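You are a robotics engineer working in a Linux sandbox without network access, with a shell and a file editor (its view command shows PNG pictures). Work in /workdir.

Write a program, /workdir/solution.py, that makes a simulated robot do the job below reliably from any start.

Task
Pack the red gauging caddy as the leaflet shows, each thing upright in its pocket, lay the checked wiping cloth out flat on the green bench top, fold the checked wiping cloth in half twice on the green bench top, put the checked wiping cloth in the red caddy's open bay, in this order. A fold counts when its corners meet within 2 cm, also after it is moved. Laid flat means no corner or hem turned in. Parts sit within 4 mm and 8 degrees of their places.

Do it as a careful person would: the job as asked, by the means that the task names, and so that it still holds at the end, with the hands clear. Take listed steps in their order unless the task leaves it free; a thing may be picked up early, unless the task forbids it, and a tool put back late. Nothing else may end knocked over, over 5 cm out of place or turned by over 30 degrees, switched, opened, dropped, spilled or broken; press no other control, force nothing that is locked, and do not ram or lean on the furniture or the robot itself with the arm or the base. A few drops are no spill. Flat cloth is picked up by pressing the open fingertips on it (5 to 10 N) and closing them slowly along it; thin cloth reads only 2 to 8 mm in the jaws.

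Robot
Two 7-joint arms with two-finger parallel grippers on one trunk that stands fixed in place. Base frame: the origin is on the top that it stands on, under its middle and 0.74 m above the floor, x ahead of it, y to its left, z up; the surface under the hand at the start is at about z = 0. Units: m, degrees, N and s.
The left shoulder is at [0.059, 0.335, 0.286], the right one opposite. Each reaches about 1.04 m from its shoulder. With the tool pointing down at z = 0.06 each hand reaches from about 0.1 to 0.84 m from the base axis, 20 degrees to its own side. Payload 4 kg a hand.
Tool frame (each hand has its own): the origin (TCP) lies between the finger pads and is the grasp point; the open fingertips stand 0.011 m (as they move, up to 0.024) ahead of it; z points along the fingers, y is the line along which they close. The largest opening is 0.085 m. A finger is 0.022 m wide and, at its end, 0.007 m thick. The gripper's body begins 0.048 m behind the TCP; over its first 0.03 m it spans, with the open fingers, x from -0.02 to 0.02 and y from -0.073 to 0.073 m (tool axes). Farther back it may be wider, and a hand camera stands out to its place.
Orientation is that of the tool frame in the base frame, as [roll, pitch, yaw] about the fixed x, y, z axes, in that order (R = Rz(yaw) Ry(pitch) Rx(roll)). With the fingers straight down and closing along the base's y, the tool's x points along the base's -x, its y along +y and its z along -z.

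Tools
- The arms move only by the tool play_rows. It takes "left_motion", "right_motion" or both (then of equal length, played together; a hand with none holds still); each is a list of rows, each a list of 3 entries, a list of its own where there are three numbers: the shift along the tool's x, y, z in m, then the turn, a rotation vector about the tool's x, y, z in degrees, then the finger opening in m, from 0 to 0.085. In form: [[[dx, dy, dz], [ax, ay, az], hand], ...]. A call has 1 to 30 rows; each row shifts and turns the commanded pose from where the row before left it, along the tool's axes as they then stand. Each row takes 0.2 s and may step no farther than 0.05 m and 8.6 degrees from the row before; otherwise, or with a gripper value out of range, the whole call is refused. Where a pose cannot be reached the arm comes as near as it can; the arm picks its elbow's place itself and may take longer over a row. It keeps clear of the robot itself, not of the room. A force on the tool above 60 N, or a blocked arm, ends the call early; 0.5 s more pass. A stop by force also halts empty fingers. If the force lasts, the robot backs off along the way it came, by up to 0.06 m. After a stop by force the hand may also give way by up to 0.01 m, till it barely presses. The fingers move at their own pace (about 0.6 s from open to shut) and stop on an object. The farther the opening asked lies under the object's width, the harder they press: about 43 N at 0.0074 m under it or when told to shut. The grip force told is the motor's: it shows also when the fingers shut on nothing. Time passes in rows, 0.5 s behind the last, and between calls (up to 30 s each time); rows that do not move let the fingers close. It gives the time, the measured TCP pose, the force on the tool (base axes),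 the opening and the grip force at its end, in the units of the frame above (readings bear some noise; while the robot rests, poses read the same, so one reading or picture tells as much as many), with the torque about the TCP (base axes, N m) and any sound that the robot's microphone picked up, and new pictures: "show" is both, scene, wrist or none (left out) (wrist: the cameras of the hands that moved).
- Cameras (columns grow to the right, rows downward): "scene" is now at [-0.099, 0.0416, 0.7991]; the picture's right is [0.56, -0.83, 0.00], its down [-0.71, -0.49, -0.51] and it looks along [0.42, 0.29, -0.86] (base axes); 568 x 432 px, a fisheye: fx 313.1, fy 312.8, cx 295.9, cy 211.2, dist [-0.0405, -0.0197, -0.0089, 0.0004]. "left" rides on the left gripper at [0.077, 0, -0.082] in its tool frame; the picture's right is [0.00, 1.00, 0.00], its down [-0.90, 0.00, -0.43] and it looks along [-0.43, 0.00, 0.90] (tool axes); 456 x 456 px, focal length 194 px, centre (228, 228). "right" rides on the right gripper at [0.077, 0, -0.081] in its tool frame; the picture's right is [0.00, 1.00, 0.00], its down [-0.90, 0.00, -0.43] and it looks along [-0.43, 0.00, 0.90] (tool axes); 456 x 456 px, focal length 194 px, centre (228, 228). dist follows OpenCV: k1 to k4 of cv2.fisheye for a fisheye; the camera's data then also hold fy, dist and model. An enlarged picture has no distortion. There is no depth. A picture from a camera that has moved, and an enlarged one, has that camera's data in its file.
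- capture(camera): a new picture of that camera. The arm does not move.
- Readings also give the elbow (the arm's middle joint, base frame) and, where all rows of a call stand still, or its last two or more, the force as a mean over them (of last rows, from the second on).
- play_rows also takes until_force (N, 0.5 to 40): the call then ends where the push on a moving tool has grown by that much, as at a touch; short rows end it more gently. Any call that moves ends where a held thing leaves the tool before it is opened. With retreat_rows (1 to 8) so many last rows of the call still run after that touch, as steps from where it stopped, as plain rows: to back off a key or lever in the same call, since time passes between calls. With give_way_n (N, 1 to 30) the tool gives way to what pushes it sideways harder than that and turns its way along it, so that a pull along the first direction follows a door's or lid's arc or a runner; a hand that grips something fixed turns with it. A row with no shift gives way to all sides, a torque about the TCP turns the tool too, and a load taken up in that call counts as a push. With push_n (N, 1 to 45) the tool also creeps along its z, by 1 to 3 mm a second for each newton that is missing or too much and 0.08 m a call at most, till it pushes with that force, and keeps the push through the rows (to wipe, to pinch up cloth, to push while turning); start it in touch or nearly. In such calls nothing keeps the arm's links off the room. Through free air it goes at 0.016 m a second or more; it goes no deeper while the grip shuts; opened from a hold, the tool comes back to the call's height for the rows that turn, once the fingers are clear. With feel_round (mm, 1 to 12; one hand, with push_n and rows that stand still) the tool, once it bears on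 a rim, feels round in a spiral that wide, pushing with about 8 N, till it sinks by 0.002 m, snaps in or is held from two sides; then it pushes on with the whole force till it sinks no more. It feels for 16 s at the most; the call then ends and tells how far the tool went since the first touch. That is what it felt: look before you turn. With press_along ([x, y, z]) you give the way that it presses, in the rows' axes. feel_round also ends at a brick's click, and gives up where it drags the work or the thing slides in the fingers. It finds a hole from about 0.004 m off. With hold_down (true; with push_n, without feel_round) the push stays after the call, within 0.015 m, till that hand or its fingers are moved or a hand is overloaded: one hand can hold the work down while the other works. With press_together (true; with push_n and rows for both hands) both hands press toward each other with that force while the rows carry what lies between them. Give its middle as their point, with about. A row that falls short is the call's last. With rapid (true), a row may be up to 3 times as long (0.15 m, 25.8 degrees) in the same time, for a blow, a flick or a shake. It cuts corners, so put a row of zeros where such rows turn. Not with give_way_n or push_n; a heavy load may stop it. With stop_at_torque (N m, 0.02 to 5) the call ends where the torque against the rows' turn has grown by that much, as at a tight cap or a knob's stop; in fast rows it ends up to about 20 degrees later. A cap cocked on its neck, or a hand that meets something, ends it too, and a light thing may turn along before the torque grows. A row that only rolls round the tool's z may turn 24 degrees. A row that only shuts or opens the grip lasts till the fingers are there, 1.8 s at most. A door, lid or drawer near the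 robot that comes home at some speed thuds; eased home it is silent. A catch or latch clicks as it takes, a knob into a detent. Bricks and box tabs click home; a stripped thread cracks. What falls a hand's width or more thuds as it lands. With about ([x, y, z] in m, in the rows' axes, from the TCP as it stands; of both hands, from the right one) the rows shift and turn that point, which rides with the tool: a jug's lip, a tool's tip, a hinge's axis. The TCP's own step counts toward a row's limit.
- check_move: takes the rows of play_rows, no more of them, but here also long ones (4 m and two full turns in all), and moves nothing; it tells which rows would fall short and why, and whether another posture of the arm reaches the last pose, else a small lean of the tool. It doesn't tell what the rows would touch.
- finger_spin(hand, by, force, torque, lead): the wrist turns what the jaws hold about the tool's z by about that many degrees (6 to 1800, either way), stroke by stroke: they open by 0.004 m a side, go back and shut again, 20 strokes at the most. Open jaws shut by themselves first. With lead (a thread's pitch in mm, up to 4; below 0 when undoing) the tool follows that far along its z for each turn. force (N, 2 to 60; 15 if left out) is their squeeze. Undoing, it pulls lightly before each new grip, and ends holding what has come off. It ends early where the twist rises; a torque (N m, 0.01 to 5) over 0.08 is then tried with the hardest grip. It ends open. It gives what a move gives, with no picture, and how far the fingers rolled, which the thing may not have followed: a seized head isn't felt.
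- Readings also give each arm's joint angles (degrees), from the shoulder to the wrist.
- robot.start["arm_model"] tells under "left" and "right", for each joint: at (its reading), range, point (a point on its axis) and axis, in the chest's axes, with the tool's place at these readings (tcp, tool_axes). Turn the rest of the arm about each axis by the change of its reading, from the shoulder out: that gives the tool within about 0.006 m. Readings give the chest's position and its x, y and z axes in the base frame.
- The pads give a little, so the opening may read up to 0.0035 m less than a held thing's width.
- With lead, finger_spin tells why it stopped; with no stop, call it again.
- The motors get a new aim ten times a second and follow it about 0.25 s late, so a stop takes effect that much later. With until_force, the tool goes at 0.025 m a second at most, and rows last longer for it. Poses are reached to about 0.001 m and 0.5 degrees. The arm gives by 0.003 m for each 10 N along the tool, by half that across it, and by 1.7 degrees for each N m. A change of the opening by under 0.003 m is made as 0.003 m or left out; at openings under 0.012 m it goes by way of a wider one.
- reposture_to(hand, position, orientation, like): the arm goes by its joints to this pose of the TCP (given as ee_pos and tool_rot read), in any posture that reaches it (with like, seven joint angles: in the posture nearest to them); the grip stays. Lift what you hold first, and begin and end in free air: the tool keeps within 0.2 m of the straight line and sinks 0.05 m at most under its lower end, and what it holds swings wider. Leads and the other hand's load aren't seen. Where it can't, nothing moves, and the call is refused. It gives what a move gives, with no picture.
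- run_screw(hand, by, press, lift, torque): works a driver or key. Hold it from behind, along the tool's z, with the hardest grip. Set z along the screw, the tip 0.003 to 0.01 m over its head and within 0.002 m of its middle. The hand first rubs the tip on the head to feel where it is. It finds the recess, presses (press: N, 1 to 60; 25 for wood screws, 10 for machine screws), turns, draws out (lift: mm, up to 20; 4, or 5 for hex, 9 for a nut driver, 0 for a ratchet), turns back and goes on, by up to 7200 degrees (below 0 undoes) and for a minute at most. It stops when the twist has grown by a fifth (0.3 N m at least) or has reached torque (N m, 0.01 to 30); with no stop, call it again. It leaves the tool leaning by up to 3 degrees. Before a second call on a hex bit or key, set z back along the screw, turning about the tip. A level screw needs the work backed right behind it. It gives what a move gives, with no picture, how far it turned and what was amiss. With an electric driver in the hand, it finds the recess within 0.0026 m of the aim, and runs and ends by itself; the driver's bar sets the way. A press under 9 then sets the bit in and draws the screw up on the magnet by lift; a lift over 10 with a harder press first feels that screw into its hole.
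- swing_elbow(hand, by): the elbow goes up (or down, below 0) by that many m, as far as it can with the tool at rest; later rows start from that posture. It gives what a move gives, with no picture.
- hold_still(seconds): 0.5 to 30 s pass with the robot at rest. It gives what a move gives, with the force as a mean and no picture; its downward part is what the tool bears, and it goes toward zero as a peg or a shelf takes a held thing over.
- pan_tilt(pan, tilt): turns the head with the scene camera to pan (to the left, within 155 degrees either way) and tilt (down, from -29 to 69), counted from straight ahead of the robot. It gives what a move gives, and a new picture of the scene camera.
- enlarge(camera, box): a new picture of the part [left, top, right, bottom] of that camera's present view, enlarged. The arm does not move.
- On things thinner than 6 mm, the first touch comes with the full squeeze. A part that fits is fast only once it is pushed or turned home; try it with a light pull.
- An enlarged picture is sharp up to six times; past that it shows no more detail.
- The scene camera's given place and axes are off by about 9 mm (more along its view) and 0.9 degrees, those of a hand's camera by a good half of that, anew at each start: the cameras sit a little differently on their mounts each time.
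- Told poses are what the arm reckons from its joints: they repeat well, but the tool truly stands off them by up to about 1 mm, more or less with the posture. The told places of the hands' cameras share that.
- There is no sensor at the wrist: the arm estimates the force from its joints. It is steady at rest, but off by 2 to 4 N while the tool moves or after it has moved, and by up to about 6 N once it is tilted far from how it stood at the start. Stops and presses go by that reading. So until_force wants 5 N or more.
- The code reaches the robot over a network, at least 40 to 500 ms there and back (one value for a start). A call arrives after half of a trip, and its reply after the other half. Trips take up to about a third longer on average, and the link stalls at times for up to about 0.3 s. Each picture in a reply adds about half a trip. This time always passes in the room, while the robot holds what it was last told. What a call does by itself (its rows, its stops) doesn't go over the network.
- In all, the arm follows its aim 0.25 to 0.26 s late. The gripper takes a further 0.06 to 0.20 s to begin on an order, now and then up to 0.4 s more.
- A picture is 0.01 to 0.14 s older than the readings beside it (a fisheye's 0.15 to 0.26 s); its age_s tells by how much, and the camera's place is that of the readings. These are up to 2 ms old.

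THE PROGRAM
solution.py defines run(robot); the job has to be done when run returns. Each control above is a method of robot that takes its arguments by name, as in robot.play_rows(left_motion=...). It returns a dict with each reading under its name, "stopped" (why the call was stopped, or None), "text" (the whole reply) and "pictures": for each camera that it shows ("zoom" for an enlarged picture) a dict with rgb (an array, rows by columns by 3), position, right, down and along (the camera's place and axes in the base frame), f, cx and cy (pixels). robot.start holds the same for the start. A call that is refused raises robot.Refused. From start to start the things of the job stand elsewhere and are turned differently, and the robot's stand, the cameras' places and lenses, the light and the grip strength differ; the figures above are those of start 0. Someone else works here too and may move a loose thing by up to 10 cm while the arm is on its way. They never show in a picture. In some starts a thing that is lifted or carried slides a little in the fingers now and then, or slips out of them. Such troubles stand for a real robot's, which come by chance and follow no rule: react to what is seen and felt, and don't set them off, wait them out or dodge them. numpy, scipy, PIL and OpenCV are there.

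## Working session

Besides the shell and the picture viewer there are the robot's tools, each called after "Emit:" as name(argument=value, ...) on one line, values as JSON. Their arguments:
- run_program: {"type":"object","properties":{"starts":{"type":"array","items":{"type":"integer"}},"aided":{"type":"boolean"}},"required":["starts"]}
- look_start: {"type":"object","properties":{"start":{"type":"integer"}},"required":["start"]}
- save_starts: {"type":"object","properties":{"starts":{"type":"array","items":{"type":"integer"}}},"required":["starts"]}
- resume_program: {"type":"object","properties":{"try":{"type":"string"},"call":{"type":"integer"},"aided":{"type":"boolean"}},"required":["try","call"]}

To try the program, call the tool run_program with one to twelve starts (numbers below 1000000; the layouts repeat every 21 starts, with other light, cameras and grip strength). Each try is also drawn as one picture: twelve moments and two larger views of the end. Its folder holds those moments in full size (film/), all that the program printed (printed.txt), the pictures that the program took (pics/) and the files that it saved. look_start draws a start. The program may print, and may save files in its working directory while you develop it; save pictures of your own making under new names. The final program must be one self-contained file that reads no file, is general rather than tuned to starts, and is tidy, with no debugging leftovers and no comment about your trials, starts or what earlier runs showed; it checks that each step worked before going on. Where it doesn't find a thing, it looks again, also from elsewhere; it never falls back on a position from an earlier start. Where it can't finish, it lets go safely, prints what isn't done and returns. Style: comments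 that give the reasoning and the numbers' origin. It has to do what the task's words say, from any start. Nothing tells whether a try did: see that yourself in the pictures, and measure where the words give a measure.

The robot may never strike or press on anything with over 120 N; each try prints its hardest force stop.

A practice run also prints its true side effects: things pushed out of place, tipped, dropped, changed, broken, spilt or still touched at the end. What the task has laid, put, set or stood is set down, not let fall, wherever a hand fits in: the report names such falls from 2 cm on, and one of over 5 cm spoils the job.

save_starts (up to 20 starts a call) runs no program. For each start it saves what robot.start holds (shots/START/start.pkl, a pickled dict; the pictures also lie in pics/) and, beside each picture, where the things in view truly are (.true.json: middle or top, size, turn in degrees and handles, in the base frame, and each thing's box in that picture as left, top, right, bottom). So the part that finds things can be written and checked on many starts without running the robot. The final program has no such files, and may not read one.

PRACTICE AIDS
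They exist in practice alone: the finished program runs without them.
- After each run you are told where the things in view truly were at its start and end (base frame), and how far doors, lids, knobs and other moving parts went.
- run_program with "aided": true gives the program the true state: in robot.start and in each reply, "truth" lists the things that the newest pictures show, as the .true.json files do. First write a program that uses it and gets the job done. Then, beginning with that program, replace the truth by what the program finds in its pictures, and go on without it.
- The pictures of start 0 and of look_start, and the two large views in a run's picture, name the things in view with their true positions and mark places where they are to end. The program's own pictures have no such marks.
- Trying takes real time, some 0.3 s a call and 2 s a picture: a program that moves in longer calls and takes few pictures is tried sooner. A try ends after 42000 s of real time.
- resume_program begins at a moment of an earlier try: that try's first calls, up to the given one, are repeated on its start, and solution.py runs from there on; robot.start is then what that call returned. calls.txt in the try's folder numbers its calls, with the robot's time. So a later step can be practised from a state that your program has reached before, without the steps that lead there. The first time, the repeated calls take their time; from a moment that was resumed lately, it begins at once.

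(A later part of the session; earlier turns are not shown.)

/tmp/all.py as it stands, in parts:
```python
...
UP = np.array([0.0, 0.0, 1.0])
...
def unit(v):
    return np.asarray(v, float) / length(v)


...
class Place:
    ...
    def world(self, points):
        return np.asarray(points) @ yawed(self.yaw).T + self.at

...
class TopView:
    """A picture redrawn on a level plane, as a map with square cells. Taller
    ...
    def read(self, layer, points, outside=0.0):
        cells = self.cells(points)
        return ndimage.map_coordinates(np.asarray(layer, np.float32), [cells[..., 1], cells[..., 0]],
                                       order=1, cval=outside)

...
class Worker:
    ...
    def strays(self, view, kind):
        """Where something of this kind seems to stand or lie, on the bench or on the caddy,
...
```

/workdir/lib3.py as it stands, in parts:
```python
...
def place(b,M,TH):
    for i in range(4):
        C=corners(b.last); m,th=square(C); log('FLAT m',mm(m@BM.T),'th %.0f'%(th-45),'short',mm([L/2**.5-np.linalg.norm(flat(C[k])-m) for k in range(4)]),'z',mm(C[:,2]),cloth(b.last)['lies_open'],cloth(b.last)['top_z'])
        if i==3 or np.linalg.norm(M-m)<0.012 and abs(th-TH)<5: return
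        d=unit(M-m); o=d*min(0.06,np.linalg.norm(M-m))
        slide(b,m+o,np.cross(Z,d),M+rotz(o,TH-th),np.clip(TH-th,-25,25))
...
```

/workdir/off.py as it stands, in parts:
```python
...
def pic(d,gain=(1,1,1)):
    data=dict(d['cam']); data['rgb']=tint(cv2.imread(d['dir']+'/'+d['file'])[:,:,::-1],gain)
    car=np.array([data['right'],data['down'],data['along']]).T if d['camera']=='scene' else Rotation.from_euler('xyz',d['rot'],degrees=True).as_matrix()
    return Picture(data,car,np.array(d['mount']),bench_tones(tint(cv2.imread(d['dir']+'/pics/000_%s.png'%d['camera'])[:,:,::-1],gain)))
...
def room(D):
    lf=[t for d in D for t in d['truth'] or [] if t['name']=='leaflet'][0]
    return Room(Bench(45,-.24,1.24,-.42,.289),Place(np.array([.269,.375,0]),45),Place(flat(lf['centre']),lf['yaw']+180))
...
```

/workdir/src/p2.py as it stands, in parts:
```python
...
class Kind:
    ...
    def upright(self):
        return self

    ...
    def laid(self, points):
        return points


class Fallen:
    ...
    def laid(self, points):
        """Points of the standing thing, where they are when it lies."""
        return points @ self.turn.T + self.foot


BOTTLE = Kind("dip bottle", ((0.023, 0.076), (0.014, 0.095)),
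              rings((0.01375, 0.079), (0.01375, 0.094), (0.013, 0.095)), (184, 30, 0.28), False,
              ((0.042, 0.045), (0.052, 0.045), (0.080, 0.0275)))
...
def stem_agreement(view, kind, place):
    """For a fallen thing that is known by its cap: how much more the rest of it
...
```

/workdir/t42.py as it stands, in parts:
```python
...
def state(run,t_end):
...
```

```bash
cd /workdir; W=150 ./pl.sh 059 187 'LAID|examine|strays|survey|PACK' | head -30; W=150 ./pl.sh 059 180 'LAID|examine|strays|survey|PACK' | head -30; sed -n 1,140p src/p2.py
```

```text
 59.9 survey [('te tub', '1.7,1.0'), ('bottle', '0.6,1.0'), (' torch', '1.8,1.9'), ('p tape', '0.9,1.4'), ('weight', '0.3,1.0'), ('te tub', '1.5,0.6')
 94.5 LAID dip bottle 460,140,4 110
115.3 strays #62 p tape 1.079 y134 | ape/F1 0.926 y45 | ape/F0 0.705 y45
118.4 strays #65 p tape 1.080 y134 | ape/F1 0.931 y44 | ape/F0 0.760 y45
118.4 examine dip tape 140.9,214.4,0.0 True dip tape (139.6,213.1,0.0 y133.5) err -0.4,0.1,0.0 tilt 0 yaw -45.0
204.7 strays #90 bottle 0.440 y0 | bottle 0.227 y0 | tle/F0 0.190 y-78
204.7 examine dip bottle 186.8,429.2,4.0 False
204.7 survey [('te tub', '-1.4,-0.1'), (' torch', '-3.6,-0.6'), ('weight', '-0.1,0.2'), ('te tub', '-3.8,-2.3'), ('bottle', '0.6,-0.2'), ('ometer', '-
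328.8 strays #143 bottle 0.438 y0 | bottle 0.220 y0 | tle/F0 0.178 y-78
328.8 examine dip bottle 189.9,432.2,4.0 False
328.8 survey [('te tub', '-2.3,0.4'), (' torch', '-3.7,-1.7'), ('p tape', '-2.0,-0.4'), ('weight', '-0.4,0.2'), ('te tub', '-3.8,-2.1'), ('ometer', '-
422.4 strays #178 bottle 0.441 y0 | bottle 0.223 y0 | tle/F0 0.184 y-76
422.4 examine dip bottle 189.7,433.4,4.0 False
422.4 survey [('te tub', '-2.9,0.7'), (' torch', '-3.5,-1.6'), ('p tape', '-1.3,-1.7'), ('weight', '-0.2,0.3'), ('te tub', '-3.4,-1.0'), ('ometer', '-
422.4 PACKFAIL the dip bottle was not found
 52.9 survey [('p tape', '-0.8,0.2'), ('bottle', '-0.1,0.2'), (' torch', '0.8,1.0'), ('te tub', '1.3,0.9'), ('weight', '1.3,1.1'), ('te tub', '-1.2,0.
 89.7 LAID dip bottle 450,36,35 45
103.8 strays #69 bottle 0.503 y0
106.2 strays #72 bottle 0.441 y0 | tle/F0 0.112 y-164
106.2 examine dip bottle 278.1,337.5,35.0 False
108.7 strays #75 bottle 0.558 y0
111.1 strays #78 bottle 0.461 y0
111.1 examine dip bottle 349.9,357.7,35.0 False
113.7 strays #81 bottle 0.593 y0
116.1 strays #84 bottle 0.477 y0
116.1 examine dip bottle 329.0,420.2,4.0 False
195.3 strays #109 bottle 0.588 y0
197.8 strays #112 bottle 0.464 y0
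197.8 examine dip bottle 337.8,386.6,35.0 False
200.5 strays #115 bottle 0.541 y0
203.1 strays #118 bottle 0.453 y0
203.1 examine dip bottle 381.7,340.6,35.0 False
205.6 strays #121 bottle 0.513 y0
208.2 strays #124 bottle 0.447 y0
208.2 examine dip bottle 301.8,336.2,35.0 False
208.2 survey [('p tape', '-0.6,1.2'), (' torch', '-3.8,1.0'), ('te tub', '2.4,1.3'), ('weight', '0.5,0.6'), ('te tub', '0.2,-0.9'), ('bottle', '0.0,0.
266.9 strays #155 bottle 0.977 y0 | tle/F0 0.461 y-152
272.0 strays #158 bottle 0.973 y0 | tle/F0 0.488 y-24
272.0 examine dip bottle 402.8,-63.9,0.0 True dip bottle (405.8,-63.9,0.0 y0.0) err 0.8,0.1,-0.5 tilt 0 yaw 124.0
284.2 strays #162 bottle 0.505 y0
286.7 strays #165 bottle 0.446 y0 | tle/F0 0.115 y-170
286.7 examine dip bottle 278.0,337.5,35.0 False
289.2 strays #168 bottle 0.554 y0
291.8 strays #171 bottle 0.459 y0
291.8 examine dip bottle 349.9,357.7,35.0 False


# ---------------------------------------------------------------- the rigid things

def rings(*profile):
    """Points on a turned body, from pairs of radius and height."""
    return np.array([towards(a) * r + UP * z for r, z in profile for a in range(0, 360, 15)])


def block(size, rounding=0.0):
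    """Points on a box that stands on the origin, with rounded edges."""
    signs = np.array(list(itertools.product((-1, 1), repeat=3)))
    core = signs * (np.array(size) / 2 - rounding) + UP * size[2] / 2
    ball = [unit(v) for v in itertools.product((-1, 0, 1), repeat=3) if any(v)]
    return np.unique((core[:, None] + rounding * np.array(ball)).reshape(-1, 3), axis=0)


@dataclass(frozen=True, eq=False)
class Kind:
    """One sort of thing; the sizes are measured from close pictures."""
    name: str
    tiers: tuple       # radius and top of the cylinders that enclose it, from the foot up
    painted: np.ndarray  # points on the part that has the tell-tale colour
    colour: tuple      # its hue, the span allowed round it, and its least strength
    banded: bool       # whether a label or band may cut that colour in two
    grips: tuple       # heights for the fingertips and the widths there, best first
    round: bool = True
    fallen = False

    @property
    def height(self):
        return self.tiers[-1][1]

    @property
    def upright(self):
        return self

    @property
    def body(self):
        """Points all over the thing."""
        if not self.round:
            return self.painted
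        return rings(*[(radius, z) for radius, top in self.tiers for z in np.linspace(0, top, 4)])[::3]

    def laid(self, points):
        return points


class Fallen:
    """A kind that lies on its side, with its top along its place's x. The place is
    under the point where the jaws take it, a little above its centre of mass."""
    fallen, round = True, False

    def __init__(self, upright, spin):
        self.upright, self.name, self.colour, self.banded = upright, upright.name, upright.colour, upright.banded
        self.turn = tilted(towards(0) * 90) @ yawed(spin)
        _, across, level = (upright.body @ self.turn.T).max(0)
        self.foot, self.height = np.array([-0.55 * upright.height, 0, level]), 2 * level
        self.body, self.painted = self.laid(upright.body), self.laid(upright.painted)
        # The fingertips reach 0.014 under its axis, where the bench lets them.
        self.grips = ((max(0.002, level - 0.014), 2 * (upright.tiers[0][0] if upright.round else across)),)

    def laid(self, points):
        """Points of the standing thing, where they are when it lies."""
        return points @ self.turn.T + self.foot


BOTTLE = Kind("dip bottle", ((0.023, 0.076), (0.014, 0.095)),
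              rings((0.01375, 0.079), (0.01375, 0.094), (0.013, 0.095)), (184, 30, 0.28), False,
              ((0.042, 0.045), (0.052, 0.045), (0.080, 0.0275)))
TAPE = Kind("dip tape", ((0.031, 0.064),), block((0.024, 0.060, 0.064), 0.004), (35, 20, 0.36), False,
            ((0.036, 0.024), (0.036, 0.060)), round=False)
GREEN_TUB = Kind("water paste tub", ((0.0195, 0.052),),
                 rings((0.018, 0), (0.019, 0.001), (0.0195, 0.051), (0.0185, 0.052)), (104, 22, 0.33), True,
                 ((0.034, 0.039),))
PINK_TUB = Kind("fuel paste tub", ((0.0165, 0.058),),
                rings((0.015, 0), (0.016, 0.001), (0.0165, 0.057), (0.0155, 0.058)), (-70, 22, 0.24), True,
                ((0.036, 0.033),))
WEIGHT = Kind("dip weight", ((0.011, 0.088),),
              rings((0.010, 0), (0.011, 0.001), (0.011, 0.072), (0.0045, 0.088)), (42, 26, 0.25), True,
              ((0.048, 0.022), (0.060, 0.022)))
TORCH = Kind("safety torch", ((0.0135, 0.07), (0.016, 0.096)),
             rings((0.0125, 0), (0.0133, 0.001), (0.016, 0.076), (0.016, 0.096)), (2, 19, 0.27), True,
             ((0.070, 0.032),))
THERMOMETER = Kind("cased thermometer", ((0.007, 0.12), (0.009, 0.136)),
                   rings((0.009, 0.121), (0.009, 0.134), (0.0075, 0.136)), None, False,
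                   ((0.108, 0.018),))
FALLEN = {kind: [Fallen(kind, spin) for spin in ((0,) if kind.round else (0, 90))]
          for kind in (BOTTLE, TAPE, GREEN_TUB, PINK_TUB, WEIGHT, TORCH, THERMOMETER)}
# On both faces of the tape is a black hub, nearer to its top than to its foot.
HUB_RADIUS, HUB_HEIGHT = 0.0165, 0.037
# The thermometer starts in a black holder that is screwed to the bench.
HOLDER_RADIUS, HOLDER_HEIGHT, HOLDER_FLOOR = 0.0225, 0.05, 0.004

# The caddy's own x runs across it and its y from the pockets to the open bay.
CADDY_SIZE = (0.202, 0.344, 0.038)
BAY_FLOOR, POCKET_FLOOR, BLOCK_TOP = 0.004, 0.008, 0.035
BLOCK_MIDDLE = np.array([0.0, -0.097, BLOCK_TOP])
BAY_MIDDLE, BAY_HALF = np.array([0.0, 0.071, 0.0]), 0.097
# The leaflet's steps in their order: what goes where, and the pocket's width.
POCKETS = [(BOTTLE, (0.068, -0.134), 0.0467), (BOTTLE, (0.006, -0.134), 0.0467),
           (TAPE, (-0.072, -0.130), 0.0248), (GREEN_TUB, (0.070, -0.060), 0.0386),
           (PINK_TUB, (0.018, -0.060), 0.0326), (WEIGHT, (-0.028, -0.054), 0.0224),
           (TORCH, (-0.070, -0.058), 0.0274), (THERMOMETER, (-0.031, -0.098), 0.0144)]
SLOT_LENGTH = 0.0607
# The leaflet is an A3 sheet on an easel; it faces its own +y and leans back.
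LEAFLET_HALF, LEAFLET_SIDE = 0.21, ((0.0965, 0.0), (-0.0375, 0.265), (-0.0965, 0.0))
LEAFLET = np.array([[x, y, z] for x in (-LEAFLET_HALF, LEAFLET_HALF) for y, z in LEAFLET_SIDE])


@dataclass
class Bench:
    """The bench top: u runs along it away from the robot, v across it to the
    left, where its edge is free. Both count from the base frame's origin."""
    yaw: float
    near: float
    far: float
    wall: float
    edge: float
    sighted: tuple = ()

    def note_edge(self, edge):
        """Add a near measurement of the free edge. Glare can spoil one, so the median counts."""
        if edge is not None:
            self.sighted += (edge,)
            self.edge = float(np.median(self.sighted))

    @property
    def u(self):
        return towards(self.yaw)

    @property
    def v(self):
        return towards(self.yaw + 90)

    def at(self, u, v, z=0.0):
        return self.u * u + self.v * v + UP * z

    def corners(self, inset=0.0):
        return np.array([self.at(u, v) for u in (self.near + inset, self.far - inset)
```

```bash
cd /workdir; sed -n 140,395p src/p2.py; ls runs/059_start187/pics | sed -n '86,94p'; ls runs/059_start180/pics | sed -n '66,74p'
```

```text
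        return np.array([self.at(u, v) for u in (self.near + inset, self.far - inset)
                         for v in (self.wall + inset, self.edge - inset)])


def find_bench(picture):
    """The rectangle round the green that lies about the robot."""
    view = TopView(picture, np.array([0.35, 0.3, 0.0]), 1.0, 0.004)
    parts = view.blobs(view.opened(view.bench(), 0.03), 0.01)
    if not parts:
        return None
    # Arms and things cut the top into pieces; green farther off is something else.
    whole = parts[0]
    for part in parts[1:]:
        if np.linalg.norm(part[:, None] - whole[None], axis=2).min() * view.cell < 0.3:
            whole = np.vstack([whole, part])
    box = view.points(cv2.boxPoints(cv2.minAreaRect(whole)))
    side = max(box[1] - box[0], box[2] - box[1], key=length)
    side = unit(side) * np.sign(side @ box.mean(0))
    along, across = box @ side, box @ left_of(side)
    return Bench(bearing(side), along.min(), along.max(), across.min(), across.max())


def patch(xs, ys, z, count=8):
    """A grid of points on a level rectangle."""
    return np.array([[x, y, z] for x in np.linspace(*xs, count) for y in np.linspace(*ys, count)])


def find_caddy(view):
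    """The caddy from its red bay and the dark block of pockets beside it."""
    red = view.coloured(-32, 20, 0.35)
    dark = view.seen & ~red & ~view.bench() & (view.light < -0.35)
    marks = [(red, patch((-0.09, 0.09), (-0.015, 0.16), 0.02)),
             (dark, patch((-0.092, 0.092), (-0.163, -0.031), BLOCK_TOP))]
    starts = [Place(view.points(bay.mean(0)) - yawed(yaw) @ BAY_MIDDLE, yaw)
              for bay in view.blobs(view.opened(red, 0.03), 0.006)[:3] for yaw in range(0, 360, 30)]
    place, score = fit_marks(view, marks, starts)
    return place if score > 0.6 else None


def find_leaflet(view, bench):
    """The leaflet from the edges of its paper against the bench top. Behind it
    is a wall of the same shade, so the rest of its outline tells nothing."""
    paper = (view.seen & view.silhouette(bench.corners(0.02)) & (view.green < 0.06)
             & (view.light > -0.25) & (np.hypot(view.green, view.warm) < 0.16))
    paper = view.opened(view.closed(view.opened(paper, 0.008), 0.02), 0.04)
    rim = view.grown(paper, 0.012) & view.grown(view.bench() & ~paper, 0.012)
    near, far = LEAFLET[:3], LEAFLET[3:]
    edges = [np.linspace(near[0], far[0], 36)]
    for foot, top, back in (near, far):
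        edges += [np.linspace(foot, (foot + top) / 2, 12), np.linspace(foot, back, 12)]
    # Any corner of the paper may be a corner of the sheet's foot.
    starts = [Place(corner - yawed(bench.yaw + turn) @ foot, bench.yaw + turn)
              for blob in view.blobs(paper, 0.02)
              for corner in view.points(cv2.approxPolyDP(blob, 0.012 / view.cell, True)[:, 0])
              for foot in (near[0], far[0]) for turn in range(-40, 41, 8)]
    place, score = fit_marks(view, [(rim, np.vstack(edges))], starts)
    return place if score > 0.3 else None


def hub_agreement(view, kind, place):
    """How much darker the tape's face is just inside its hub than just outside, 0 to 1."""
    faces = [[place.world(kind.laid(np.roll(rings((HUB_RADIUS + step, x)), 1, 1) + UP * HUB_HEIGHT))
              for step in (-0.002, 0.002)] for x in (-0.012, 0.012)]
    within, around = min(faces, key=lambda face: length(face[0].mean(0) - view.eye))
    dark = view.warm < 0.2
    return max(0.0, view.read(dark, within).mean() - view.read(dark, around).mean())


def stem_agreement(view, kind, place):
    """For a fallen thing that is known by its cap: how much more the rest of it
    stands out from the bench, just inside its outline, than the bench beside it."""
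    radius, top = kind.upright.tiers[0]
    axis = place.world(kind.laid(np.outer(np.linspace(0.05, 0.75, 12) * top, UP)))
    aside = unit(np.cross(axis[-1] - axis[0], axis[0] - view.eye))

    def oddness(offsets):
        points = axis[:, None] + np.outer(np.concatenate([offsets, -offsets]), aside)
        light, warm, green = (view.read(layer, points) for layer in (view.light, view.warm, view.green))
        return np.clip(np.maximum(-light / 0.7, np.hypot(green - BENCH_GREEN, warm - BENCH_WARM) / 0.12), 0, 1).mean()

    return oddness(radius * np.array([0.3, 0.6, 0.8, 0.95])) - oddness(radius + np.array([0.001, 0.003, 0.006]))


def sightings(view, kind, foot=0.0, hidden_below=0.0):
    """All places where something of this kind seems to be, with its foot at that
    height, each with its overlap, best first."""
    white = (view.light > 0.08) & (np.hypot(view.green, view.warm) < 0.09) | (view.rgb.min(-1) > 248)
    white = view.opened(view.seen & white, 0.012)
    if kind.colour is None:
        mask = white
    else:
        # The caddy's red blurs into other hues at its edges.
        mask = view.coloured(*kind.colour) & ~view.grown(view.opened(view.coloured(-32, 12, 0.4), 0.002), 0.004)
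        mask = view.closed(mask, 0.004) if kind.banded else view.opened(mask, 0.002)

    def joined(pairs, gap):
        return [hull(np.vstack([one, other])) for one, other in pairs
                if np.linalg.norm(one[:, None] - other[None], axis=2).min() * view.cell < gap]

    blobs = [hull(blob) for blob in view.blobs(mask, 0.00006)[:12]]
    if kind.banded:
        blobs += joined(itertools.combinations(blobs[:6], 2), 0.07)
    if kind.upright is TORCH:
        # Its lens may glare so that the thin rim round it is lost.
        blobs += joined(itertools.product(blobs, view.blobs(white, 0.0003)[:20]), 0.008)
    points = kind.painted.copy()
    points[:, 2] = np.maximum(points[:, 2], hidden_below - foot)
    middle = (points.min(0) + points.max(0)) / 2
    found = []
    for blob in blobs:
        ray = view.points((blob.min(0) + blob.max(0)) / 2) - view.eye
        at = flat(view.eye + ray * (foot + middle[2] - view.eye[2]) / ray[2]) + UP * foot

        def starts(yaws):
            return [Place(at - yawed(yaw) @ flat(middle), yaw) for yaw in yaws]

        if kind.fallen and kind.upright in (BOTTLE, THERMOMETER):
            start = max(starts(range(0, 360, 2)), key=lambda place: stem_agreement(view, kind, place))
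            place, share = fit_outline(view, blob, points, start, False, 0.0007)
            fits = [(place, share * np.clip(stem_agreement(view, kind, start) / 0.3, 0, 1))]
        else:
            yaws = (0,) if kind.round else range(0, 360 if kind.fallen else 180, 45)
            fits = [fit_outline(view, blob, points, start, not kind.round, 0.0007) for start in starts(yaws)]
        if kind.upright is TAPE:
            fits = [(place, share + 0.1 * hub_agreement(view, kind, place)) for place, share in fits]
        found.append(max(fits, key=lambda fit: fit[1]))
    return sorted(found, key=lambda fit: -fit[1])


# ---------------------------------------------------------------- the pockets as a gauge

def caddy_edges(filled, with_rim):
    """Points on the edges of the pockets from `filled` on, and on the block's
    border; their normals toward the lighter or redder side; which are border."""
    rows = []

    def rectangle(middle, size, border, sides):
        for side in sides:
            normal = towards(side)
            reach, half = abs(normal[:2]) @ size / 2, abs(normal[1::-1]) @ size / 2 - 0.004
            for shift in np.arange(-half, half, 0.004):
                rows.append((flat(middle) + normal * reach + left_of(normal) * shift, normal, border))

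    for kind, middle, width in POCKETS[filled:]:
        if kind.round:
            for angle in np.linspace(0, 360, int(width * 1200), endpoint=False):
                rows.append((flat(middle) + towards(angle) * width / 2, towards(angle), False))
        else:
            rectangle(middle, (width, SLOT_LENGTH), False, (0, 90, 180, 270))
    if with_rim:
        rectangle(BLOCK_MIDDLE, (0.194, 0.142), True, (0, 90, 180, 270))
    points, normals, border = map(np.array, zip(*rows))
    return points + UP * BLOCK_TOP, normals, border


def edge_layers(rgb):
    """What rises across a pocket's edge (lightness) and the border (redness)."""
    logs = np.log(rgb + 5)
    return logs.mean(-1), (logs[..., 0] - logs[..., 1]) / 2


def search_edges(picture, caddy, edges, span):
    """The place within `span` and 6 degrees where most edges rise as they should,
    and the share that do."""
    points, normals, border = edges
    view = TopView(picture, caddy.world(BLOCK_MIDDLE), 0.14 + span, 0.001, BLOCK_TOP)
    slopes = []
    for layer in edge_layers(view.rgb):
        slope = np.array([ndimage.gaussian_filter(layer, 1.5, order) for order in ((0, 1), (1, 0))])
        slopes.append(slope / np.hypot(np.hypot(*slope), 0.03) * view.seen)
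    reach, best = int(span / view.cell), (caddy, -np.inf)
    for turn in np.arange(-6, 6.1, 1.5):
        place = caddy.moved([0, 0, turn])
        corners = np.round(view.cells(place.world(points))).astype(int) - reach
        total = sum(np.tensordot(normal[:2], slopes[int(b)][:, y:y + 2 * reach + 1, x:x + 2 * reach + 1], 1)
                    for (x, y), normal, b in zip(corners, normals @ yawed(place.yaw).T, border))
        y, x = np.unravel_index(total.argmax(), total.shape)
        if total.max() > best[1]:
            best = (place.moved(np.array([x - reach, y - reach]) * view.cell), total.max())
    return best[0], best[1] / len(points)


def snap_edges(picture, caddy, edges, reach):
    """The pixels where the edges truly lie, and which of them were found."""
    points, normals, border = edges
    steps = np.arange(-reach - 0.001, reach + 0.001, 0.0002)
    pixels = picture.pixel(caddy.world(points[:, None] + normals[:, None] * steps[:, None]))
    light, red = (ndimage.map_coordinates(layer, [pixels[..., 1], pixels[..., 0]], order=1, cval=np.nan)
                  for layer in edge_layers(picture.rgb))
    rise = ndimage.gaussian_filter1d(np.where(border[:, None], red, light), 2, order=1)[:, 5:-5]
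    peak = np.nan_to_num(rise).argmax(1)
    found = (np.nan_to_num(rise).max(1) > 0.01) & (peak > 0) & (peak < rise.shape[1] - 1)
    # From the bay's side the block's flank shows, as dark as its top.
    found &= ~(border & (normals[:, 1] > 0.5) & (caddy.local(picture.eye)[1] > points[:, 1]))
    return pixels[np.arange(len(peak)), peak + 5][found], found


def edge_errors(picture, caddy, edges, snapped):
    """How far each found edge lies beside the model's, in units of its scatter."""
    pixels, found = snapped
    off = caddy.local(picture.on_level(pixels, BLOCK_TOP)) - edges[0][found]
    return (off * edges[1][found]).sum(1) / (0.0018 * (picture.eye[2] - BLOCK_TOP))


def softened(errors):
    """Errors whose squares grow only slowly for a wrong edge."""
    return np.sign(errors) * np.sqrt(np.log1p(errors ** 2))


def locate_caddy(picture, guess, filled, span):
    """The caddy's place in one picture, and the share of its edges that agree."""
    edges = caddy_edges(filled, True)
    caddy, _ = search_edges(picture, guess, edges, span)
    for reach in (0.003, 0.0015):
        snapped = snap_edges(picture, caddy, edges, reach)
        if snapped[1].sum() < 20:
            return guess, 0.0
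        fit = least_squares(lambda x: softened(edge_errors(picture, caddy.moved(x), edges, snapped)),
                            np.zeros(3), x_scale=[1, 1, 500])
        caddy = caddy.moved(fit.x)
    return caddy, (abs(fit.fun) < 1.3).sum() / len(edges[0])


def calibrate(pictures, guess, mount_scatter, caddy_known=False):
    """A camera's mount error, the caddy's place and the share of edges that agree,
    from pictures of the empty pockets. Seen with the hand turned different ways,
    the mount's error turns along while the caddy stays."""
    edges, rimmed = caddy_edges(0, False), caddy_edges(0, True)

    def search(picture, depth):
        picture.correct(np.concatenate([picture.carrier.T @ picture.data["along"] * depth, np.zeros(3)]))
        return search_edges(picture, guess, rimmed, 0.05)

    # An error along the view changes the scale, which a plain search cannot bridge.
    depth = max(np.arange(-0.018, 0.019, 0.006), key=lambda d: search(pictures[0], d)[1])
    places = [search(picture, depth)[0] for picture in pictures]
    # The unknowns count in units of their scatter. Each picture has a small error
    # of its own, since the tool stands up to 1 mm off its told pose.
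    scatter = np.concatenate([[1e-5, 1e-5, 1e-3] if caddy_known else [0.05, 0.05, 10], mount_scatter]
                             + [[0.0006] * 3 + [0.0015] * 3] * len(pictures))

    def errors(scaled, snaps, soften):
        unknown = scaled * scatter
        parts = [scaled]
        for picture, snapped, own in zip(pictures, snaps, unknown[9:].reshape(-1, 6)):
            picture.correct(unknown[3:9] + own)
            parts.append(soften(edge_errors(picture, guess.moved(unknown[:3]), edges, snapped)) / 2)
        return np.concatenate(parts)

    scaled = np.zeros(len(scatter))
    for reach, soften in ((0.003, np.asarray), (0.003, softened), (0.0015, softened)):
        snaps = [snap_edges(picture, place, edges, reach) for picture, place in zip(pictures, places)]
        scaled = least_squares(errors, scaled, args=(snaps, soften), max_nfev=15).x
        agreeing = (abs(errors(scaled, snaps, np.asarray)[len(scaled):]) < 1).sum()
        places = [guess.moved((scaled * scatter)[:3])] * len(pictures)
    return (scaled * scatter)[3:9], places[0], agreeing / len(edges[0]) / len(pictures)
090_right.png
094_left.json
094_left.png
098_right.json
098_right.png
102_left.json
102_left.png
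106_right.json
106_right.png
069_scene.png
070_scene.json
070_scene.png
071_zoom.json
071_zoom.png
072_zoom.json
072_zoom.png
073_zoom.json
073_zoom.png
```

```bash
cd /workdir; ls runs/059_start187/pics | grep png | tr '\n' ' ' | cut -c1-1500; echo; ls runs/059_start180/pics | grep png | tr '\n' ' ' | cut -c1-900; sed -n '/^class TopView/,$p' src/p0.py; cat t44.py; cat t46.py | head -30
```

```text
000_left.png 000_right.png 000_scene.png 006_scene.png 007_scene.png 008_zoom.png 009_zoom.png 010_zoom.png 011_zoom.png 014_right.png 015_zoom.png 017_right.png 018_zoom.png 021_right.png 022_zoom.png 026_left.png 027_zoom.png 030_left.png 031_zoom.png 034_left.png 035_zoom.png 039_scene.png 040_zoom.png 041_zoom.png 045_left.png 046_zoom.png 062_scene.png 063_scene.png 064_zoom.png 065_zoom.png 066_zoom.png 067_zoom.png 068_zoom.png 069_zoom.png 070_zoom.png 071_zoom.png 074_left.png 075_zoom.png 077_left.png 078_zoom.png 082_right.png 086_left.png 090_right.png 094_left.png 098_right.png 102_left.png 106_right.png 110_left.png 111_zoom.png 114_left.png 115_zoom.png 123_left.png 124_zoom.png 130_left.png 131_zoom.png 133_scene.png 134_scene.png 135_zoom.png 136_zoom.png 137_zoom.png 138_zoom.png 139_zoom.png 140_zoom.png 141_zoom.png 142_zoom.png 144_right.png 148_left.png 152_right.png 155_left.png 159_right.png 163_left.png 166_right.png 170_left.png 171_zoom.png 173_scene.png 174_scene.png 175_zoom.png 176_zoom.png 177_zoom.png 178_zoom.png 179_zoom.png 180_zoom.png 181_zoom.png 182_zoom.png 184_right.png 188_left.png 191_right.png 195_left.png 198_right.png 202_left.png 205_right.png 209_left.png 210_zoom.png 

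000_left.png 000_right.png 000_scene.png 006_scene.png 007_scene.png 008_zoom.png 009_zoom.png 010_zoom.png 011_zoom.png 014_right.png 015_zoom.png 016_zoom.png 017_zoom.png 018_zoom.png 020_right.png 021_zoom.png 024_right.png 025_zoom.png 029_left.png 030_zoom.png 031_zoom.png 032_zoom.png 033_zoom.png 036_left.png 037_zoom.png 040_left.png 041_zoom.png 044_scene.png 045_zoom.png 046_zoom.png 051_left.png 052_zoom.png 069_scene.png 070_scene.png 071_zoom.png 072_zoom.png 073_zoom.png 074_zoom.png 075_zoom.png 076_zoom.png 077_zoom.png 078_zoom.png 081_left.png 082_zoom.png 084_left.png 085_zoom.png 087_left.png 088_zoom.png 091_left.png 092_zoom.png 094_left.png 095_zoom.png 097_left.png 098_zoom.png 102_right.png 106_left.png 110_right.png 114_left.png 118_right.png 122_left.png 126_right.png 130_left.png 131_zoom.png 133_left.png 134_zoom.png 136_left.png 137_zoom.png 139_left.png 14
class TopView:
    """A picture redrawn on a level plane, as a map with square cells. Taller
    things appear as the shadows that a lamp at the camera would cast."""

    def __init__(self, picture, centre, half, cell, height=0.0):
        self.eye, self.cell, self.height = picture.eye, cell, height
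        self.origin = flat(centre) - [half, half, -height]
        size = int(2 * half / cell) + 1
        self.grid = self.points(np.dstack(np.meshgrid(np.arange(size), np.arange(size))))
        source = picture.pixel(self.grid).astype(np.float32)
        limit = np.array(picture.rgb.shape[1::-1]) - 1
        self.seen = ((source >= 0) & (source <= limit)).all(-1)
        self.rgb = cv2.remap(picture.rgb, np.clip(source, -9, 9999), None, cv2.INTER_LINEAR)
        light, warm, green = bench_tones(picture.rgb, picture.card) - [0, BENCH_WARM, BENCH_GREEN]
        smooth = cv2.GaussianBlur(self.rgb, (0, 0), 0.8)
        balanced = (smooth + 4) / np.exp([light + warm - green, light, light - warm - green], dtype=np.float32)
        # A clipped colour is at least as strong as the other two, so white stays white under a cast.
        balanced = np.where(smooth > 249, balanced.max(-1, keepdims=True), balanced)
        self.light, self.warm, self.green = np.moveaxis(tones(balanced), -1, 0)

    def points(self, cells):
        cells = np.asarray(cells, float)
        return self.origin + self.cell * np.concatenate([cells, cells[..., :1] * 0], -1)

    def cells(self, points):
        """The cells that hide, or are hidden by, points at any height."""
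        rays = points - self.eye
        stretch = (self.height - self.eye[2]) / np.minimum(rays[..., 2:], -1e-3)
        return (self.eye + rays * stretch - self.origin)[..., :2] / self.cell

    def read(self, layer, points, outside=0.0):
        cells = self.cells(points)
        return ndimage.map_coordinates(np.asarray(layer, np.float32), [cells[..., 1], cells[..., 0]],
                                       order=1, cval=outside)

    def coloured(self, hue, span, strength):
        """Cells whose hue (0 orange, 90 green, 180 blue) is that, and strong enough."""
        off = wrap(np.degrees(np.arctan2(self.green, self.warm)) - hue)
        return self.seen & (abs(off) < span) & (np.hypot(self.green, self.warm) > strength)

    def bench(self):
        return (self.seen & (abs(self.green - BENCH_GREEN) < 0.075) & (abs(self.warm - BENCH_WARM) < 0.1)
                & (self.light > -0.9))

    def disc(self, diameter):
        size = 2 * max(1, round(diameter / self.cell / 2)) + 1
        return cv2.getStructuringElement(cv2.MORPH_ELLIPSE, (size, size))

    def opened(self, mask, diameter):
        """The mask without its parts narrower than that."""
        return cv2.morphologyEx(mask.astype(np.uint8), cv2.MORPH_OPEN, self.disc(diameter)) > 0

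    def closed(self, mask, diameter):
        """The mask with its gaps narrower than that filled."""
        return cv2.morphologyEx(mask.astype(np.uint8), cv2.MORPH_CLOSE, self.disc(diameter)) > 0

    def grown(self, mask, diameter):
        return cv2.dilate(mask.astype(np.uint8), self.disc(diameter)) > 0

    def silhouette(self, points):
        """The mask of the cells that a convex body covers."""
        mask = np.zeros(self.seen.shape, np.uint8)
        corners = np.clip(hull(self.cells(points)), -30000, 30000)
        return cv2.fillConvexPoly(mask, np.round(corners).astype(np.int32), 1) > 0

    def blobs(self, mask, least_area):
        """The outlines of a mask's connected parts, as cells, largest first."""
        found, _ = cv2.findContours(mask.astype(np.uint8), cv2.RETR_EXTERNAL, cv2.CHAIN_APPROX_SIMPLE)
        found = [c[:, 0].astype(np.float32) for c in found
                 if cv2.contourArea(c) * self.cell ** 2 > least_area]
        return sorted(found, key=cv2.contourArea, reverse=True)


def hull(cells):
    return cv2.convexHull(np.asarray(cells, np.float32))[:, 0]


def overlap(one, other):
    """The shared area of two convex outlines over the area that either covers."""
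    shared, _ = cv2.intersectConvexConvex(one, other)
    return shared / max(cv2.contourArea(one) + cv2.contourArea(other) - shared, 1e-9)


COMPASS = np.array([towards(a)[:2] for a in range(0, 360, 10)]).T


def fit_outline(view, blob, points, start, turns, tolerance):
    """Shift (and turn) a convex body until its silhouette reaches as far as the
    blob in every direction. Directions that are off by more than the tolerance
    count little, so a part may be hidden. Gives the place and the overlap."""
    reach = (blob @ COMPASS).max(0) + 0.5

    def outline(change):
        return view.cells(start.moved(change).world(points))

    def misfit(change):
        return ((outline(change) @ COMPASS).max(0) - reach) * view.cell

    steps = np.array([0.0002, 0.0002, 0.2][:2 + turns])
    change = np.zeros(len(steps))
    for softness in (8, 4, 2, 1, 1, 1):
        error = misfit(change)
        slopes = np.array([misfit(change + step) - error for step in np.diag(steps)]).T
        weight = 1 / np.hypot(1, error / (tolerance * softness))
        change = change - steps * np.linalg.lstsq(slopes * weight[:, None], error * weight, rcond=1e-3)[0]
    return start.moved(change), overlap(hull(outline(change)), hull(blob))


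def climb(score, place, step, least):
    """The nearest best place, by steps that halve whenever none of them helps."""
    best = score(place)
    while step >= least:
        tries = [place.moved(np.multiply(way, [step, step, step * 400]))
                 for way in itertools.product((-1, 0, 1), repeat=3) if any(way)]
        scores = [score(other) for other in tries]
        if max(scores) > best:
            best, place = max(scores), tries[int(np.argmax(scores))]
        else:
            step /= 2
    return place, best


def fit_marks(view, marks, starts):
    """The place where a thing's marks (pairs of a mask and of points that should
    lie in it) fit best, and the share that do. Blurred masks draw it near first."""
    fits = [(place, 0.0) for place in starts]
    for blur, keep in ((0.015, 6), (0.007, 3), (0.003, 1)):
        layers = [(cv2.GaussianBlur(mask.astype(np.float32), (0, 0), blur / view.cell), points)
                  for mask, points in marks]

        def score(place):
            return np.mean([view.read(layer, place.world(points)).mean() for layer, points in layers])

        places = sorted((place for place, _ in fits), key=score, reverse=True)[:keep]
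        fits = [climb(score, place, blur, blur / 4) for place in places]
    return fits[0] if fits else (None, 0.0)
# regression: close views of examine
from t42 import *
for f in sorted(sum((glob.glob('runs/%s_*/log.txt'%b) for b in sys.argv[1:]),[])):
    run=f.split('/')[1]; L=open(f).read().split('\n')
    for i,l in enumerate(L):
        m=re.match(r'\s*([\d.]+) examine (.*?) (-?[\d.]+),(-?[\d.]+),0.0 True (.*?) \((-?[\d.]+),(-?[\d.]+),[\d.]+ y(-?[\d.]+)\)',l)
        if not m: continue
        n,old=[re.search(r'strays #(\d+) (.*)',x).groups() for x in L[:i] if 'strays #' in x][-1]
        kind=KN[m.group(2)]; p=np.array([float(m.group(6)),float(m.group(7)),0])/1000
        w,D=state(run,float(m.group(1))); d=[d for d in D if d['file'].startswith('p%03d_'%int(n))][0]
        mine=[t for t in w.room.things if t.kind.upright is kind]
        if mine: w.room.things.remove(min(mine,key=lambda t:length(t.place.at-p)))
        S=sorted(w.strays(TopView(pic(d),p,.2,.0005),kind),key=lambda x:-x[0])
        nm=lambda k:k.name[-6:]+('/F%d'%FALLEN[k.upright].index(k) if k.fallen else '')
        t=S[0][1] if S else None
        print(run[:3]+run[9:],m.group(5)[-9:],old[:15],'->',('%s %.2f d%.1f dy%.0f z%.0f'%(nm(t.kind),S[0][0],length(flat(t.place.at-p))*1000,wrap(t.place.yaw-float(m.group(8))),t.place.at[2]*1000)) if t else None,'| next %.2f'%S[1][0] if len(S)>1 else '')
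# offline: what make_way would do for things that lie awkwardly
from t42 import *
class Stub:
    def __init__(s): s.p={h:(flat(SHOULDER[h])+[.3,0,.4],attitude(180)) for h in HANDS}; s.asked={h:OPEN for h in HANDS}; s.log=[]
    def pose(s,h): return s.p[h]
    def move(s,h,way,**k): s.p[h]=(way[-1][0],s.p[h][1] if way[-1][1] is None else way[-1][1]); s.log.append((h,way[-1][0]))
    def is_at(s,*a): return True
    def can_follow(s,*a): return True
    def is_twisted(s,h): return False
    def rise(s,*a): pass
def prep(w):
    w.rig=Stub(); w.out=None; R=w.room
    def spots(near):
        g=patch((-.1,.6),(-.4,.5),0,19); g=g[(g@R.bench.v<.25)&(g@R.bench.v>-.38)]; fr=np.minimum(.09,np.min([t.gap(g+UP*.01) for t in R.things]+[R.caddy_gap(g+UP*.01),R.leaflet_gap(g+UP*.01),.289-g@R.bench.v],0))
        return sorted([(p,f-.1*length(p-near)) for p,f in zip(g,fr) if f>.04 and min(length(flat(p-b)) for b in (POLE_AXIS,*SHOULDER.values()))>.17],key=lambda s:-s[1])[:60]
    w.free_spots=spots
    def rel(t,g,goal,spot): w.out='relocate %s%s %s w%.0f tilt%d sh%.0f'%(t.kind.name,'/F'*t.kind.fallen,g.hand,g.width*1000,g.tilt,g.shift*1000); return True
    w.relocate=rel
    def fa(t=None): a,b=w.rig.log[-3][1],w.rig.log[-2][1]; w.out='nudge %s from uv %s by %s'%(w.rig.log[-1][0],(a@BM.T*1000).round(),((b-a)@BM.T*1000).round())
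    w.find_again=fa
def go(w,th):
    prep(w); t=time.time()
    try: w.make_way(th,[])
    except GiveUp as e: w.out='GIVEUP'
    return '%s (%.1fs)'%(w.out,time.time()-t)
if __name__=='__main__':
    for run,t in (('058_start174',239),('058_start168',1100),('058_start175',443)):
        w,D=state(run,t)
        for th in [t for t in w.room.things if t.kind.fallen]: print(run,th.kind.name,go(w,th))
    for kind in FALLEN:
```

```bash
cd /workdir; python -c "
from PIL import Image
fs=['runs/059_start187/pics/063_scene.png','runs/059_start187/pics/111_zoom.png','runs/059_start180/pics/082_zoom.png','runs/059_start180/pics/085_zoom.png']
ims=[Image.open(f).convert('RGB') for f in fs]
ims=[i.resize((int(i.width*420/i.height),420)) for i in ims]
W=Image.new('RGB',(ims[0].width+ims[1].width,840))
W.paste(ims[0],(0,0));W.paste(ims[1],(ims[0].width,0));W.paste(ims[2],(0,420));W.paste(ims[3],(ims[2].width,420));W.save('/tmp/a.png')"; cat t42.py
```

```text
# offline: pickups for a fallen thing in the last state of a run before PACKFAIL
from off import *
import re
KN={k.name:k for k in FALLEN}
def state(run,t_end):
    D=recs(run); R=room(D); T={}
    for d in D:
        if d['t'] and d['t']<=t_end:
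            names=set(t['name'] for t in d['truth'] or [])
            for n in names:
                ts=[t for t in d['truth'] if t['name']==n]
                if len(ts)>=len(T.get(n,[])): T[n]=ts
    R.holder=np.array([.117,-.018,0])
    for n,ts in T.items():
        if n in KN:
            for t in ts:
                k=KN[n]; c=np.array(t['centre'])
                if t['tilt']<10: R.things.append(Thing(k,Place(flat(c)+UP*max(0,t['foot_top_z'][0]),t['yaw']),t['foot_top_z'][0]>.006))
                else:
                    f=FALLEN[k][0]; yaw=t['yaw']+90; R.things.append(Thing(f,Place(flat(c)+towards(yaw)*.05*k.height+UP*(.035 if t['foot_top_z'][0]>.02 else 0),yaw)))
    w=Packer(None); w.room=R; return w,D
if __name__=='__main__':
  for run,t in (('058_start174',239),('058_start168',1100)):
    w,D=state(run,t)
    for th in w.room.things: print(th.kind.name,th.kind.fallen,th.packed,th.place.at*1000,th.place.yaw)
    for th in w.room.things:
        if th.kind.fallen:
            print('pick',[(g.hand,g.width,g.tilt,round(g.taking),round(g.shift,3),r) for g,r in w.pickups(th)][:8])
            for turn in (90,270):
                for hand in HANDS:
                    print(hand,turn,[round(1000*w.taking_gaps(th,Grip(hand,th.kind.grips[0][0],th.kind.upright.height,.004,tilt,shift=-.05*th.kind.upright.height),[th.place.yaw+turn])[0],1) for tilt in TILTS+(52,-52)])
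```

View /tmp/a.png

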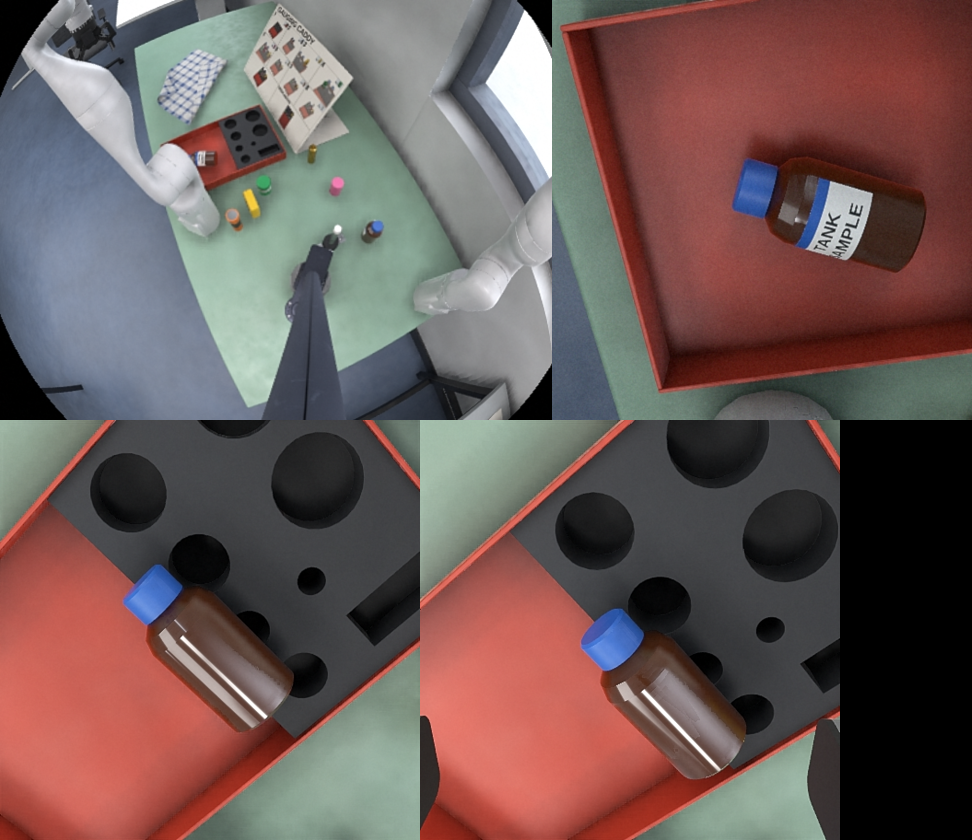

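```bash
cd /workdir; cp -r src src_059; python mk2.py; python t44.py 058 059 > /tmp/old44.txt 2>&1; python - <<'E'
s=open('src/p2.py').read()
a=s.index('def stem_agreement'); b=s.index('def sightings')
s=s[:a]+'''def stem_agreement(view, kind, place):
    """For a fallen thing that is known by its cap: how much more the rest of it stands
    out from the ground on either side, just inside its outline, than that ground does."""
    radius, top = kind.upright.tiers[0]
    axis = place.world(kind.laid(np.outer(np.linspace(0.05, 0.75, 12) * top, UP)))
    aside = unit(np.cross(axis[-1] - axis[0], axis[0] - view.eye))
    offsets = np.append(radius * np.array([0.3, 0.6, 0.8, 0.95]), radius + np.array([0.001, 0.003, 0.006]))
    points = axis + np.multiply.outer([offsets, -offsets], aside)[:, :, None]
    shades = np.array([view.read(layer, points) for layer in (view.light, view.warm, view.green)])
    light, warm, green = shades - np.median(shades[:, :, 4:], axis=(2, 3), keepdims=True)
    oddness = np.minimum(np.maximum(-light / 0.7, np.hypot(green, warm) / 0.12), 1)
    return oddness[:, :4].mean() - oddness[:, 4:].mean()


'''+s[b:]
open('src/p2.py','w').write(s)
E
python mk2.py; python t44.py 058 059 > /tmp/new44.txt 2>&1; paste -d'\n' <(grep -E 'bottle|ttle/|ometer|eter/' /tmp/old44.txt) <(grep -E 'bottle|ttle/|ometer|eter/' /tmp/new44.txt | sed 's/.*->/                                  =>/')
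cat > t48.py <<'E'
from t42 import *
for run,n,p,t in (('059_start187',90,(.187,.429,.004),204),('059_start187',143,(.19,.432,.004),328),('059_start180',69,(.278,.337,.035),103),('059_start180',72,(.278,.337,.035),106),('059_start180',78,(.35,.357,.035),111)):
    w,D=state(run,t); d=[d for d in D if d['file'].startswith('p%03d_'%n)][0]
    tr=[t for t in d['truth'] if t['name']=='dip bottle' and t['tilt']>10]
    w.room.things=[t for t in w.room.things if not t.kind.fallen]
    S=sorted(w.strays(TopView(pic(d),np.array(p),.2,.0005),BOTTLE),key=lambda x:-x[0])
    print(run,n,[(t['centre'],t['yaw'],t['tilt']) for t in tr]); 
    for sh,t in S[:3]: print('   ',round(sh,2),t.kind.fallen,(t.place.world(t.kind.laid(UP*.0475))*1000).round(1),round(t.place.yaw))
E
python t48.py
```

```text
058164 ermometer ometer 0.928 y0 -> ometer 0.88 d4.0 dy0 z4 | next 0.13
                                  => ometer 0.88 d4.0 dy0 z4 | next 0.17
058165 bottle/F0 tle/F0 0.932 y- -> bottle/F0 0.94 d0.1 dy0 z0 | next 0.36
                                  => bottle/F0 0.94 d0.1 dy0 z0 | next 0.36
058165 bottle/F0 tle/F0 0.910 y- -> bottle/F0 0.92 d0.1 dy0 z0 | next 0.37
                                  => bottle/F0 0.92 d0.1 dy0 z0 | next 0.37
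058165 ip bottle bottle 0.971 y0 -> bottle 0.97 d0.1 dy0 z0 | next 0.48
                                  => bottle 0.97 d0.1 dy0 z0 | next 0.48
058169 bottle/F0 tle/F0 0.919 y8 -> bottle/F0 0.92 d0.0 dy0 z0 | next 0.38
                                  => bottle/F0 0.92 d0.0 dy0 z0 | next 0.38
058169 ip bottle bottle 0.971 y0 -> bottle 0.97 d0.1 dy0 z0 | next 0.49
                                  => bottle 0.97 d0.1 dy0 z0 | next 0.49
058172 ometer/F0 ter/F0 0.890 y5 -> ometer/F0 0.89 d0.1 dy0 z0 | next 0.24
                                  => ometer/F0 0.89 d0.1 dy0 z0 | next 0.24
058172 ermometer ometer 0.879 y0 -> ometer 0.88 d0.0 dy0 z0 | next 0.26
                                  => ometer 0.88 d0.0 dy0 z0 | next 0.26
058174 ip bottle bottle 0.985 y0 -> bottle 0.98 d0.0 dy0 z0 | next 0.50
                                  => bottle 0.98 d0.0 dy0 z0 | next 0.50
058176 bottle/F0 tle/F0 0.834 y1 -> bottle/F0 0.83 d0.0 dy0 z0 | next 0.32
                                  => bottle/F0 0.83 d0.0 dy0 z0 | next 0.32
058176 bottle/F0 tle/F0 0.908 y1 -> bottle/F0 0.91 d1.2 dy-2 z0 | next 0.37
                                  => bottle/F0 0.91 d1.2 dy-2 z0 | next 0.37
058176 ip bottle bottle 0.971 y0 -> bottle 0.97 d0.1 dy0 z0 | next 0.49
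                                  => bottle 0.97 d0.1 dy0 z0 | next 0.49
059178 ermometer ometer 0.650 y0 -> ometer 0.65 d0.1 dy0 z0 | next 0.41
                                  => ometer 0.65 d0.1 dy0 z0 | next 0.41
059180 ip bottle bottle 0.973 y0 -> bottle 0.97 d0.1 dy0 z0 | next 0.49
                                  => bottle 0.97 d0.1 dy0 z0 | next 0.49
059180 ip bottle bottle 0.972 y0 -> bottle 0.97 d0.0 dy0 z0 | next 0.49
                                  => bottle 0.97 d0.0 dy0 z0 | next 0.49
059183 ermometer ometer 0.837 y0 -> ometer 0.83 d0.0 dy0 z0 | next 0.30
                                  => ometer 0.83 d0.0 dy0 z0 | next 0.30
059_start187 90 [([0.219, 0.415, 0.027], 20.0, 90)]
    0.94 True [218.1 412.7  27. ] 110
    0.44 False [221.9 457.5  51.5] 0
    0.33 True [229.3 381.7  27. ] 116
059_start187 143 [([0.219, 0.415, 0.027], 20.0, 90)]
    0.94 True [218.1 412.8  27. ] 110
    0.44 False [220.5 460.5  51.5] 0
    0.33 True [229.1 381.9  27. ] 116
059_start180 69 [([0.286, 0.341, 0.057], 135.0, 90)]
    0.95 True [285.7 340.   58. ] 44
    0.5 False [329.9 359.   82.5] 0
059_start180 72 [([0.286, 0.341, 0.057], 135.0, 90)]
    0.89 True [292.6 335.9  58. ] 56
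    0.74 True [263.2 343.   27. ] 40
    0.44 False [342.3 367.2  82.5] 0
059_start180 78 [([0.286, 0.341, 0.057], 135.0, 90)]
    0.9 True [292.8 335.9  58. ] 56
    0.74 True [260.7 341.5  27. ] 40
    0.46 False [346.9 368.3  82.5] 0
```

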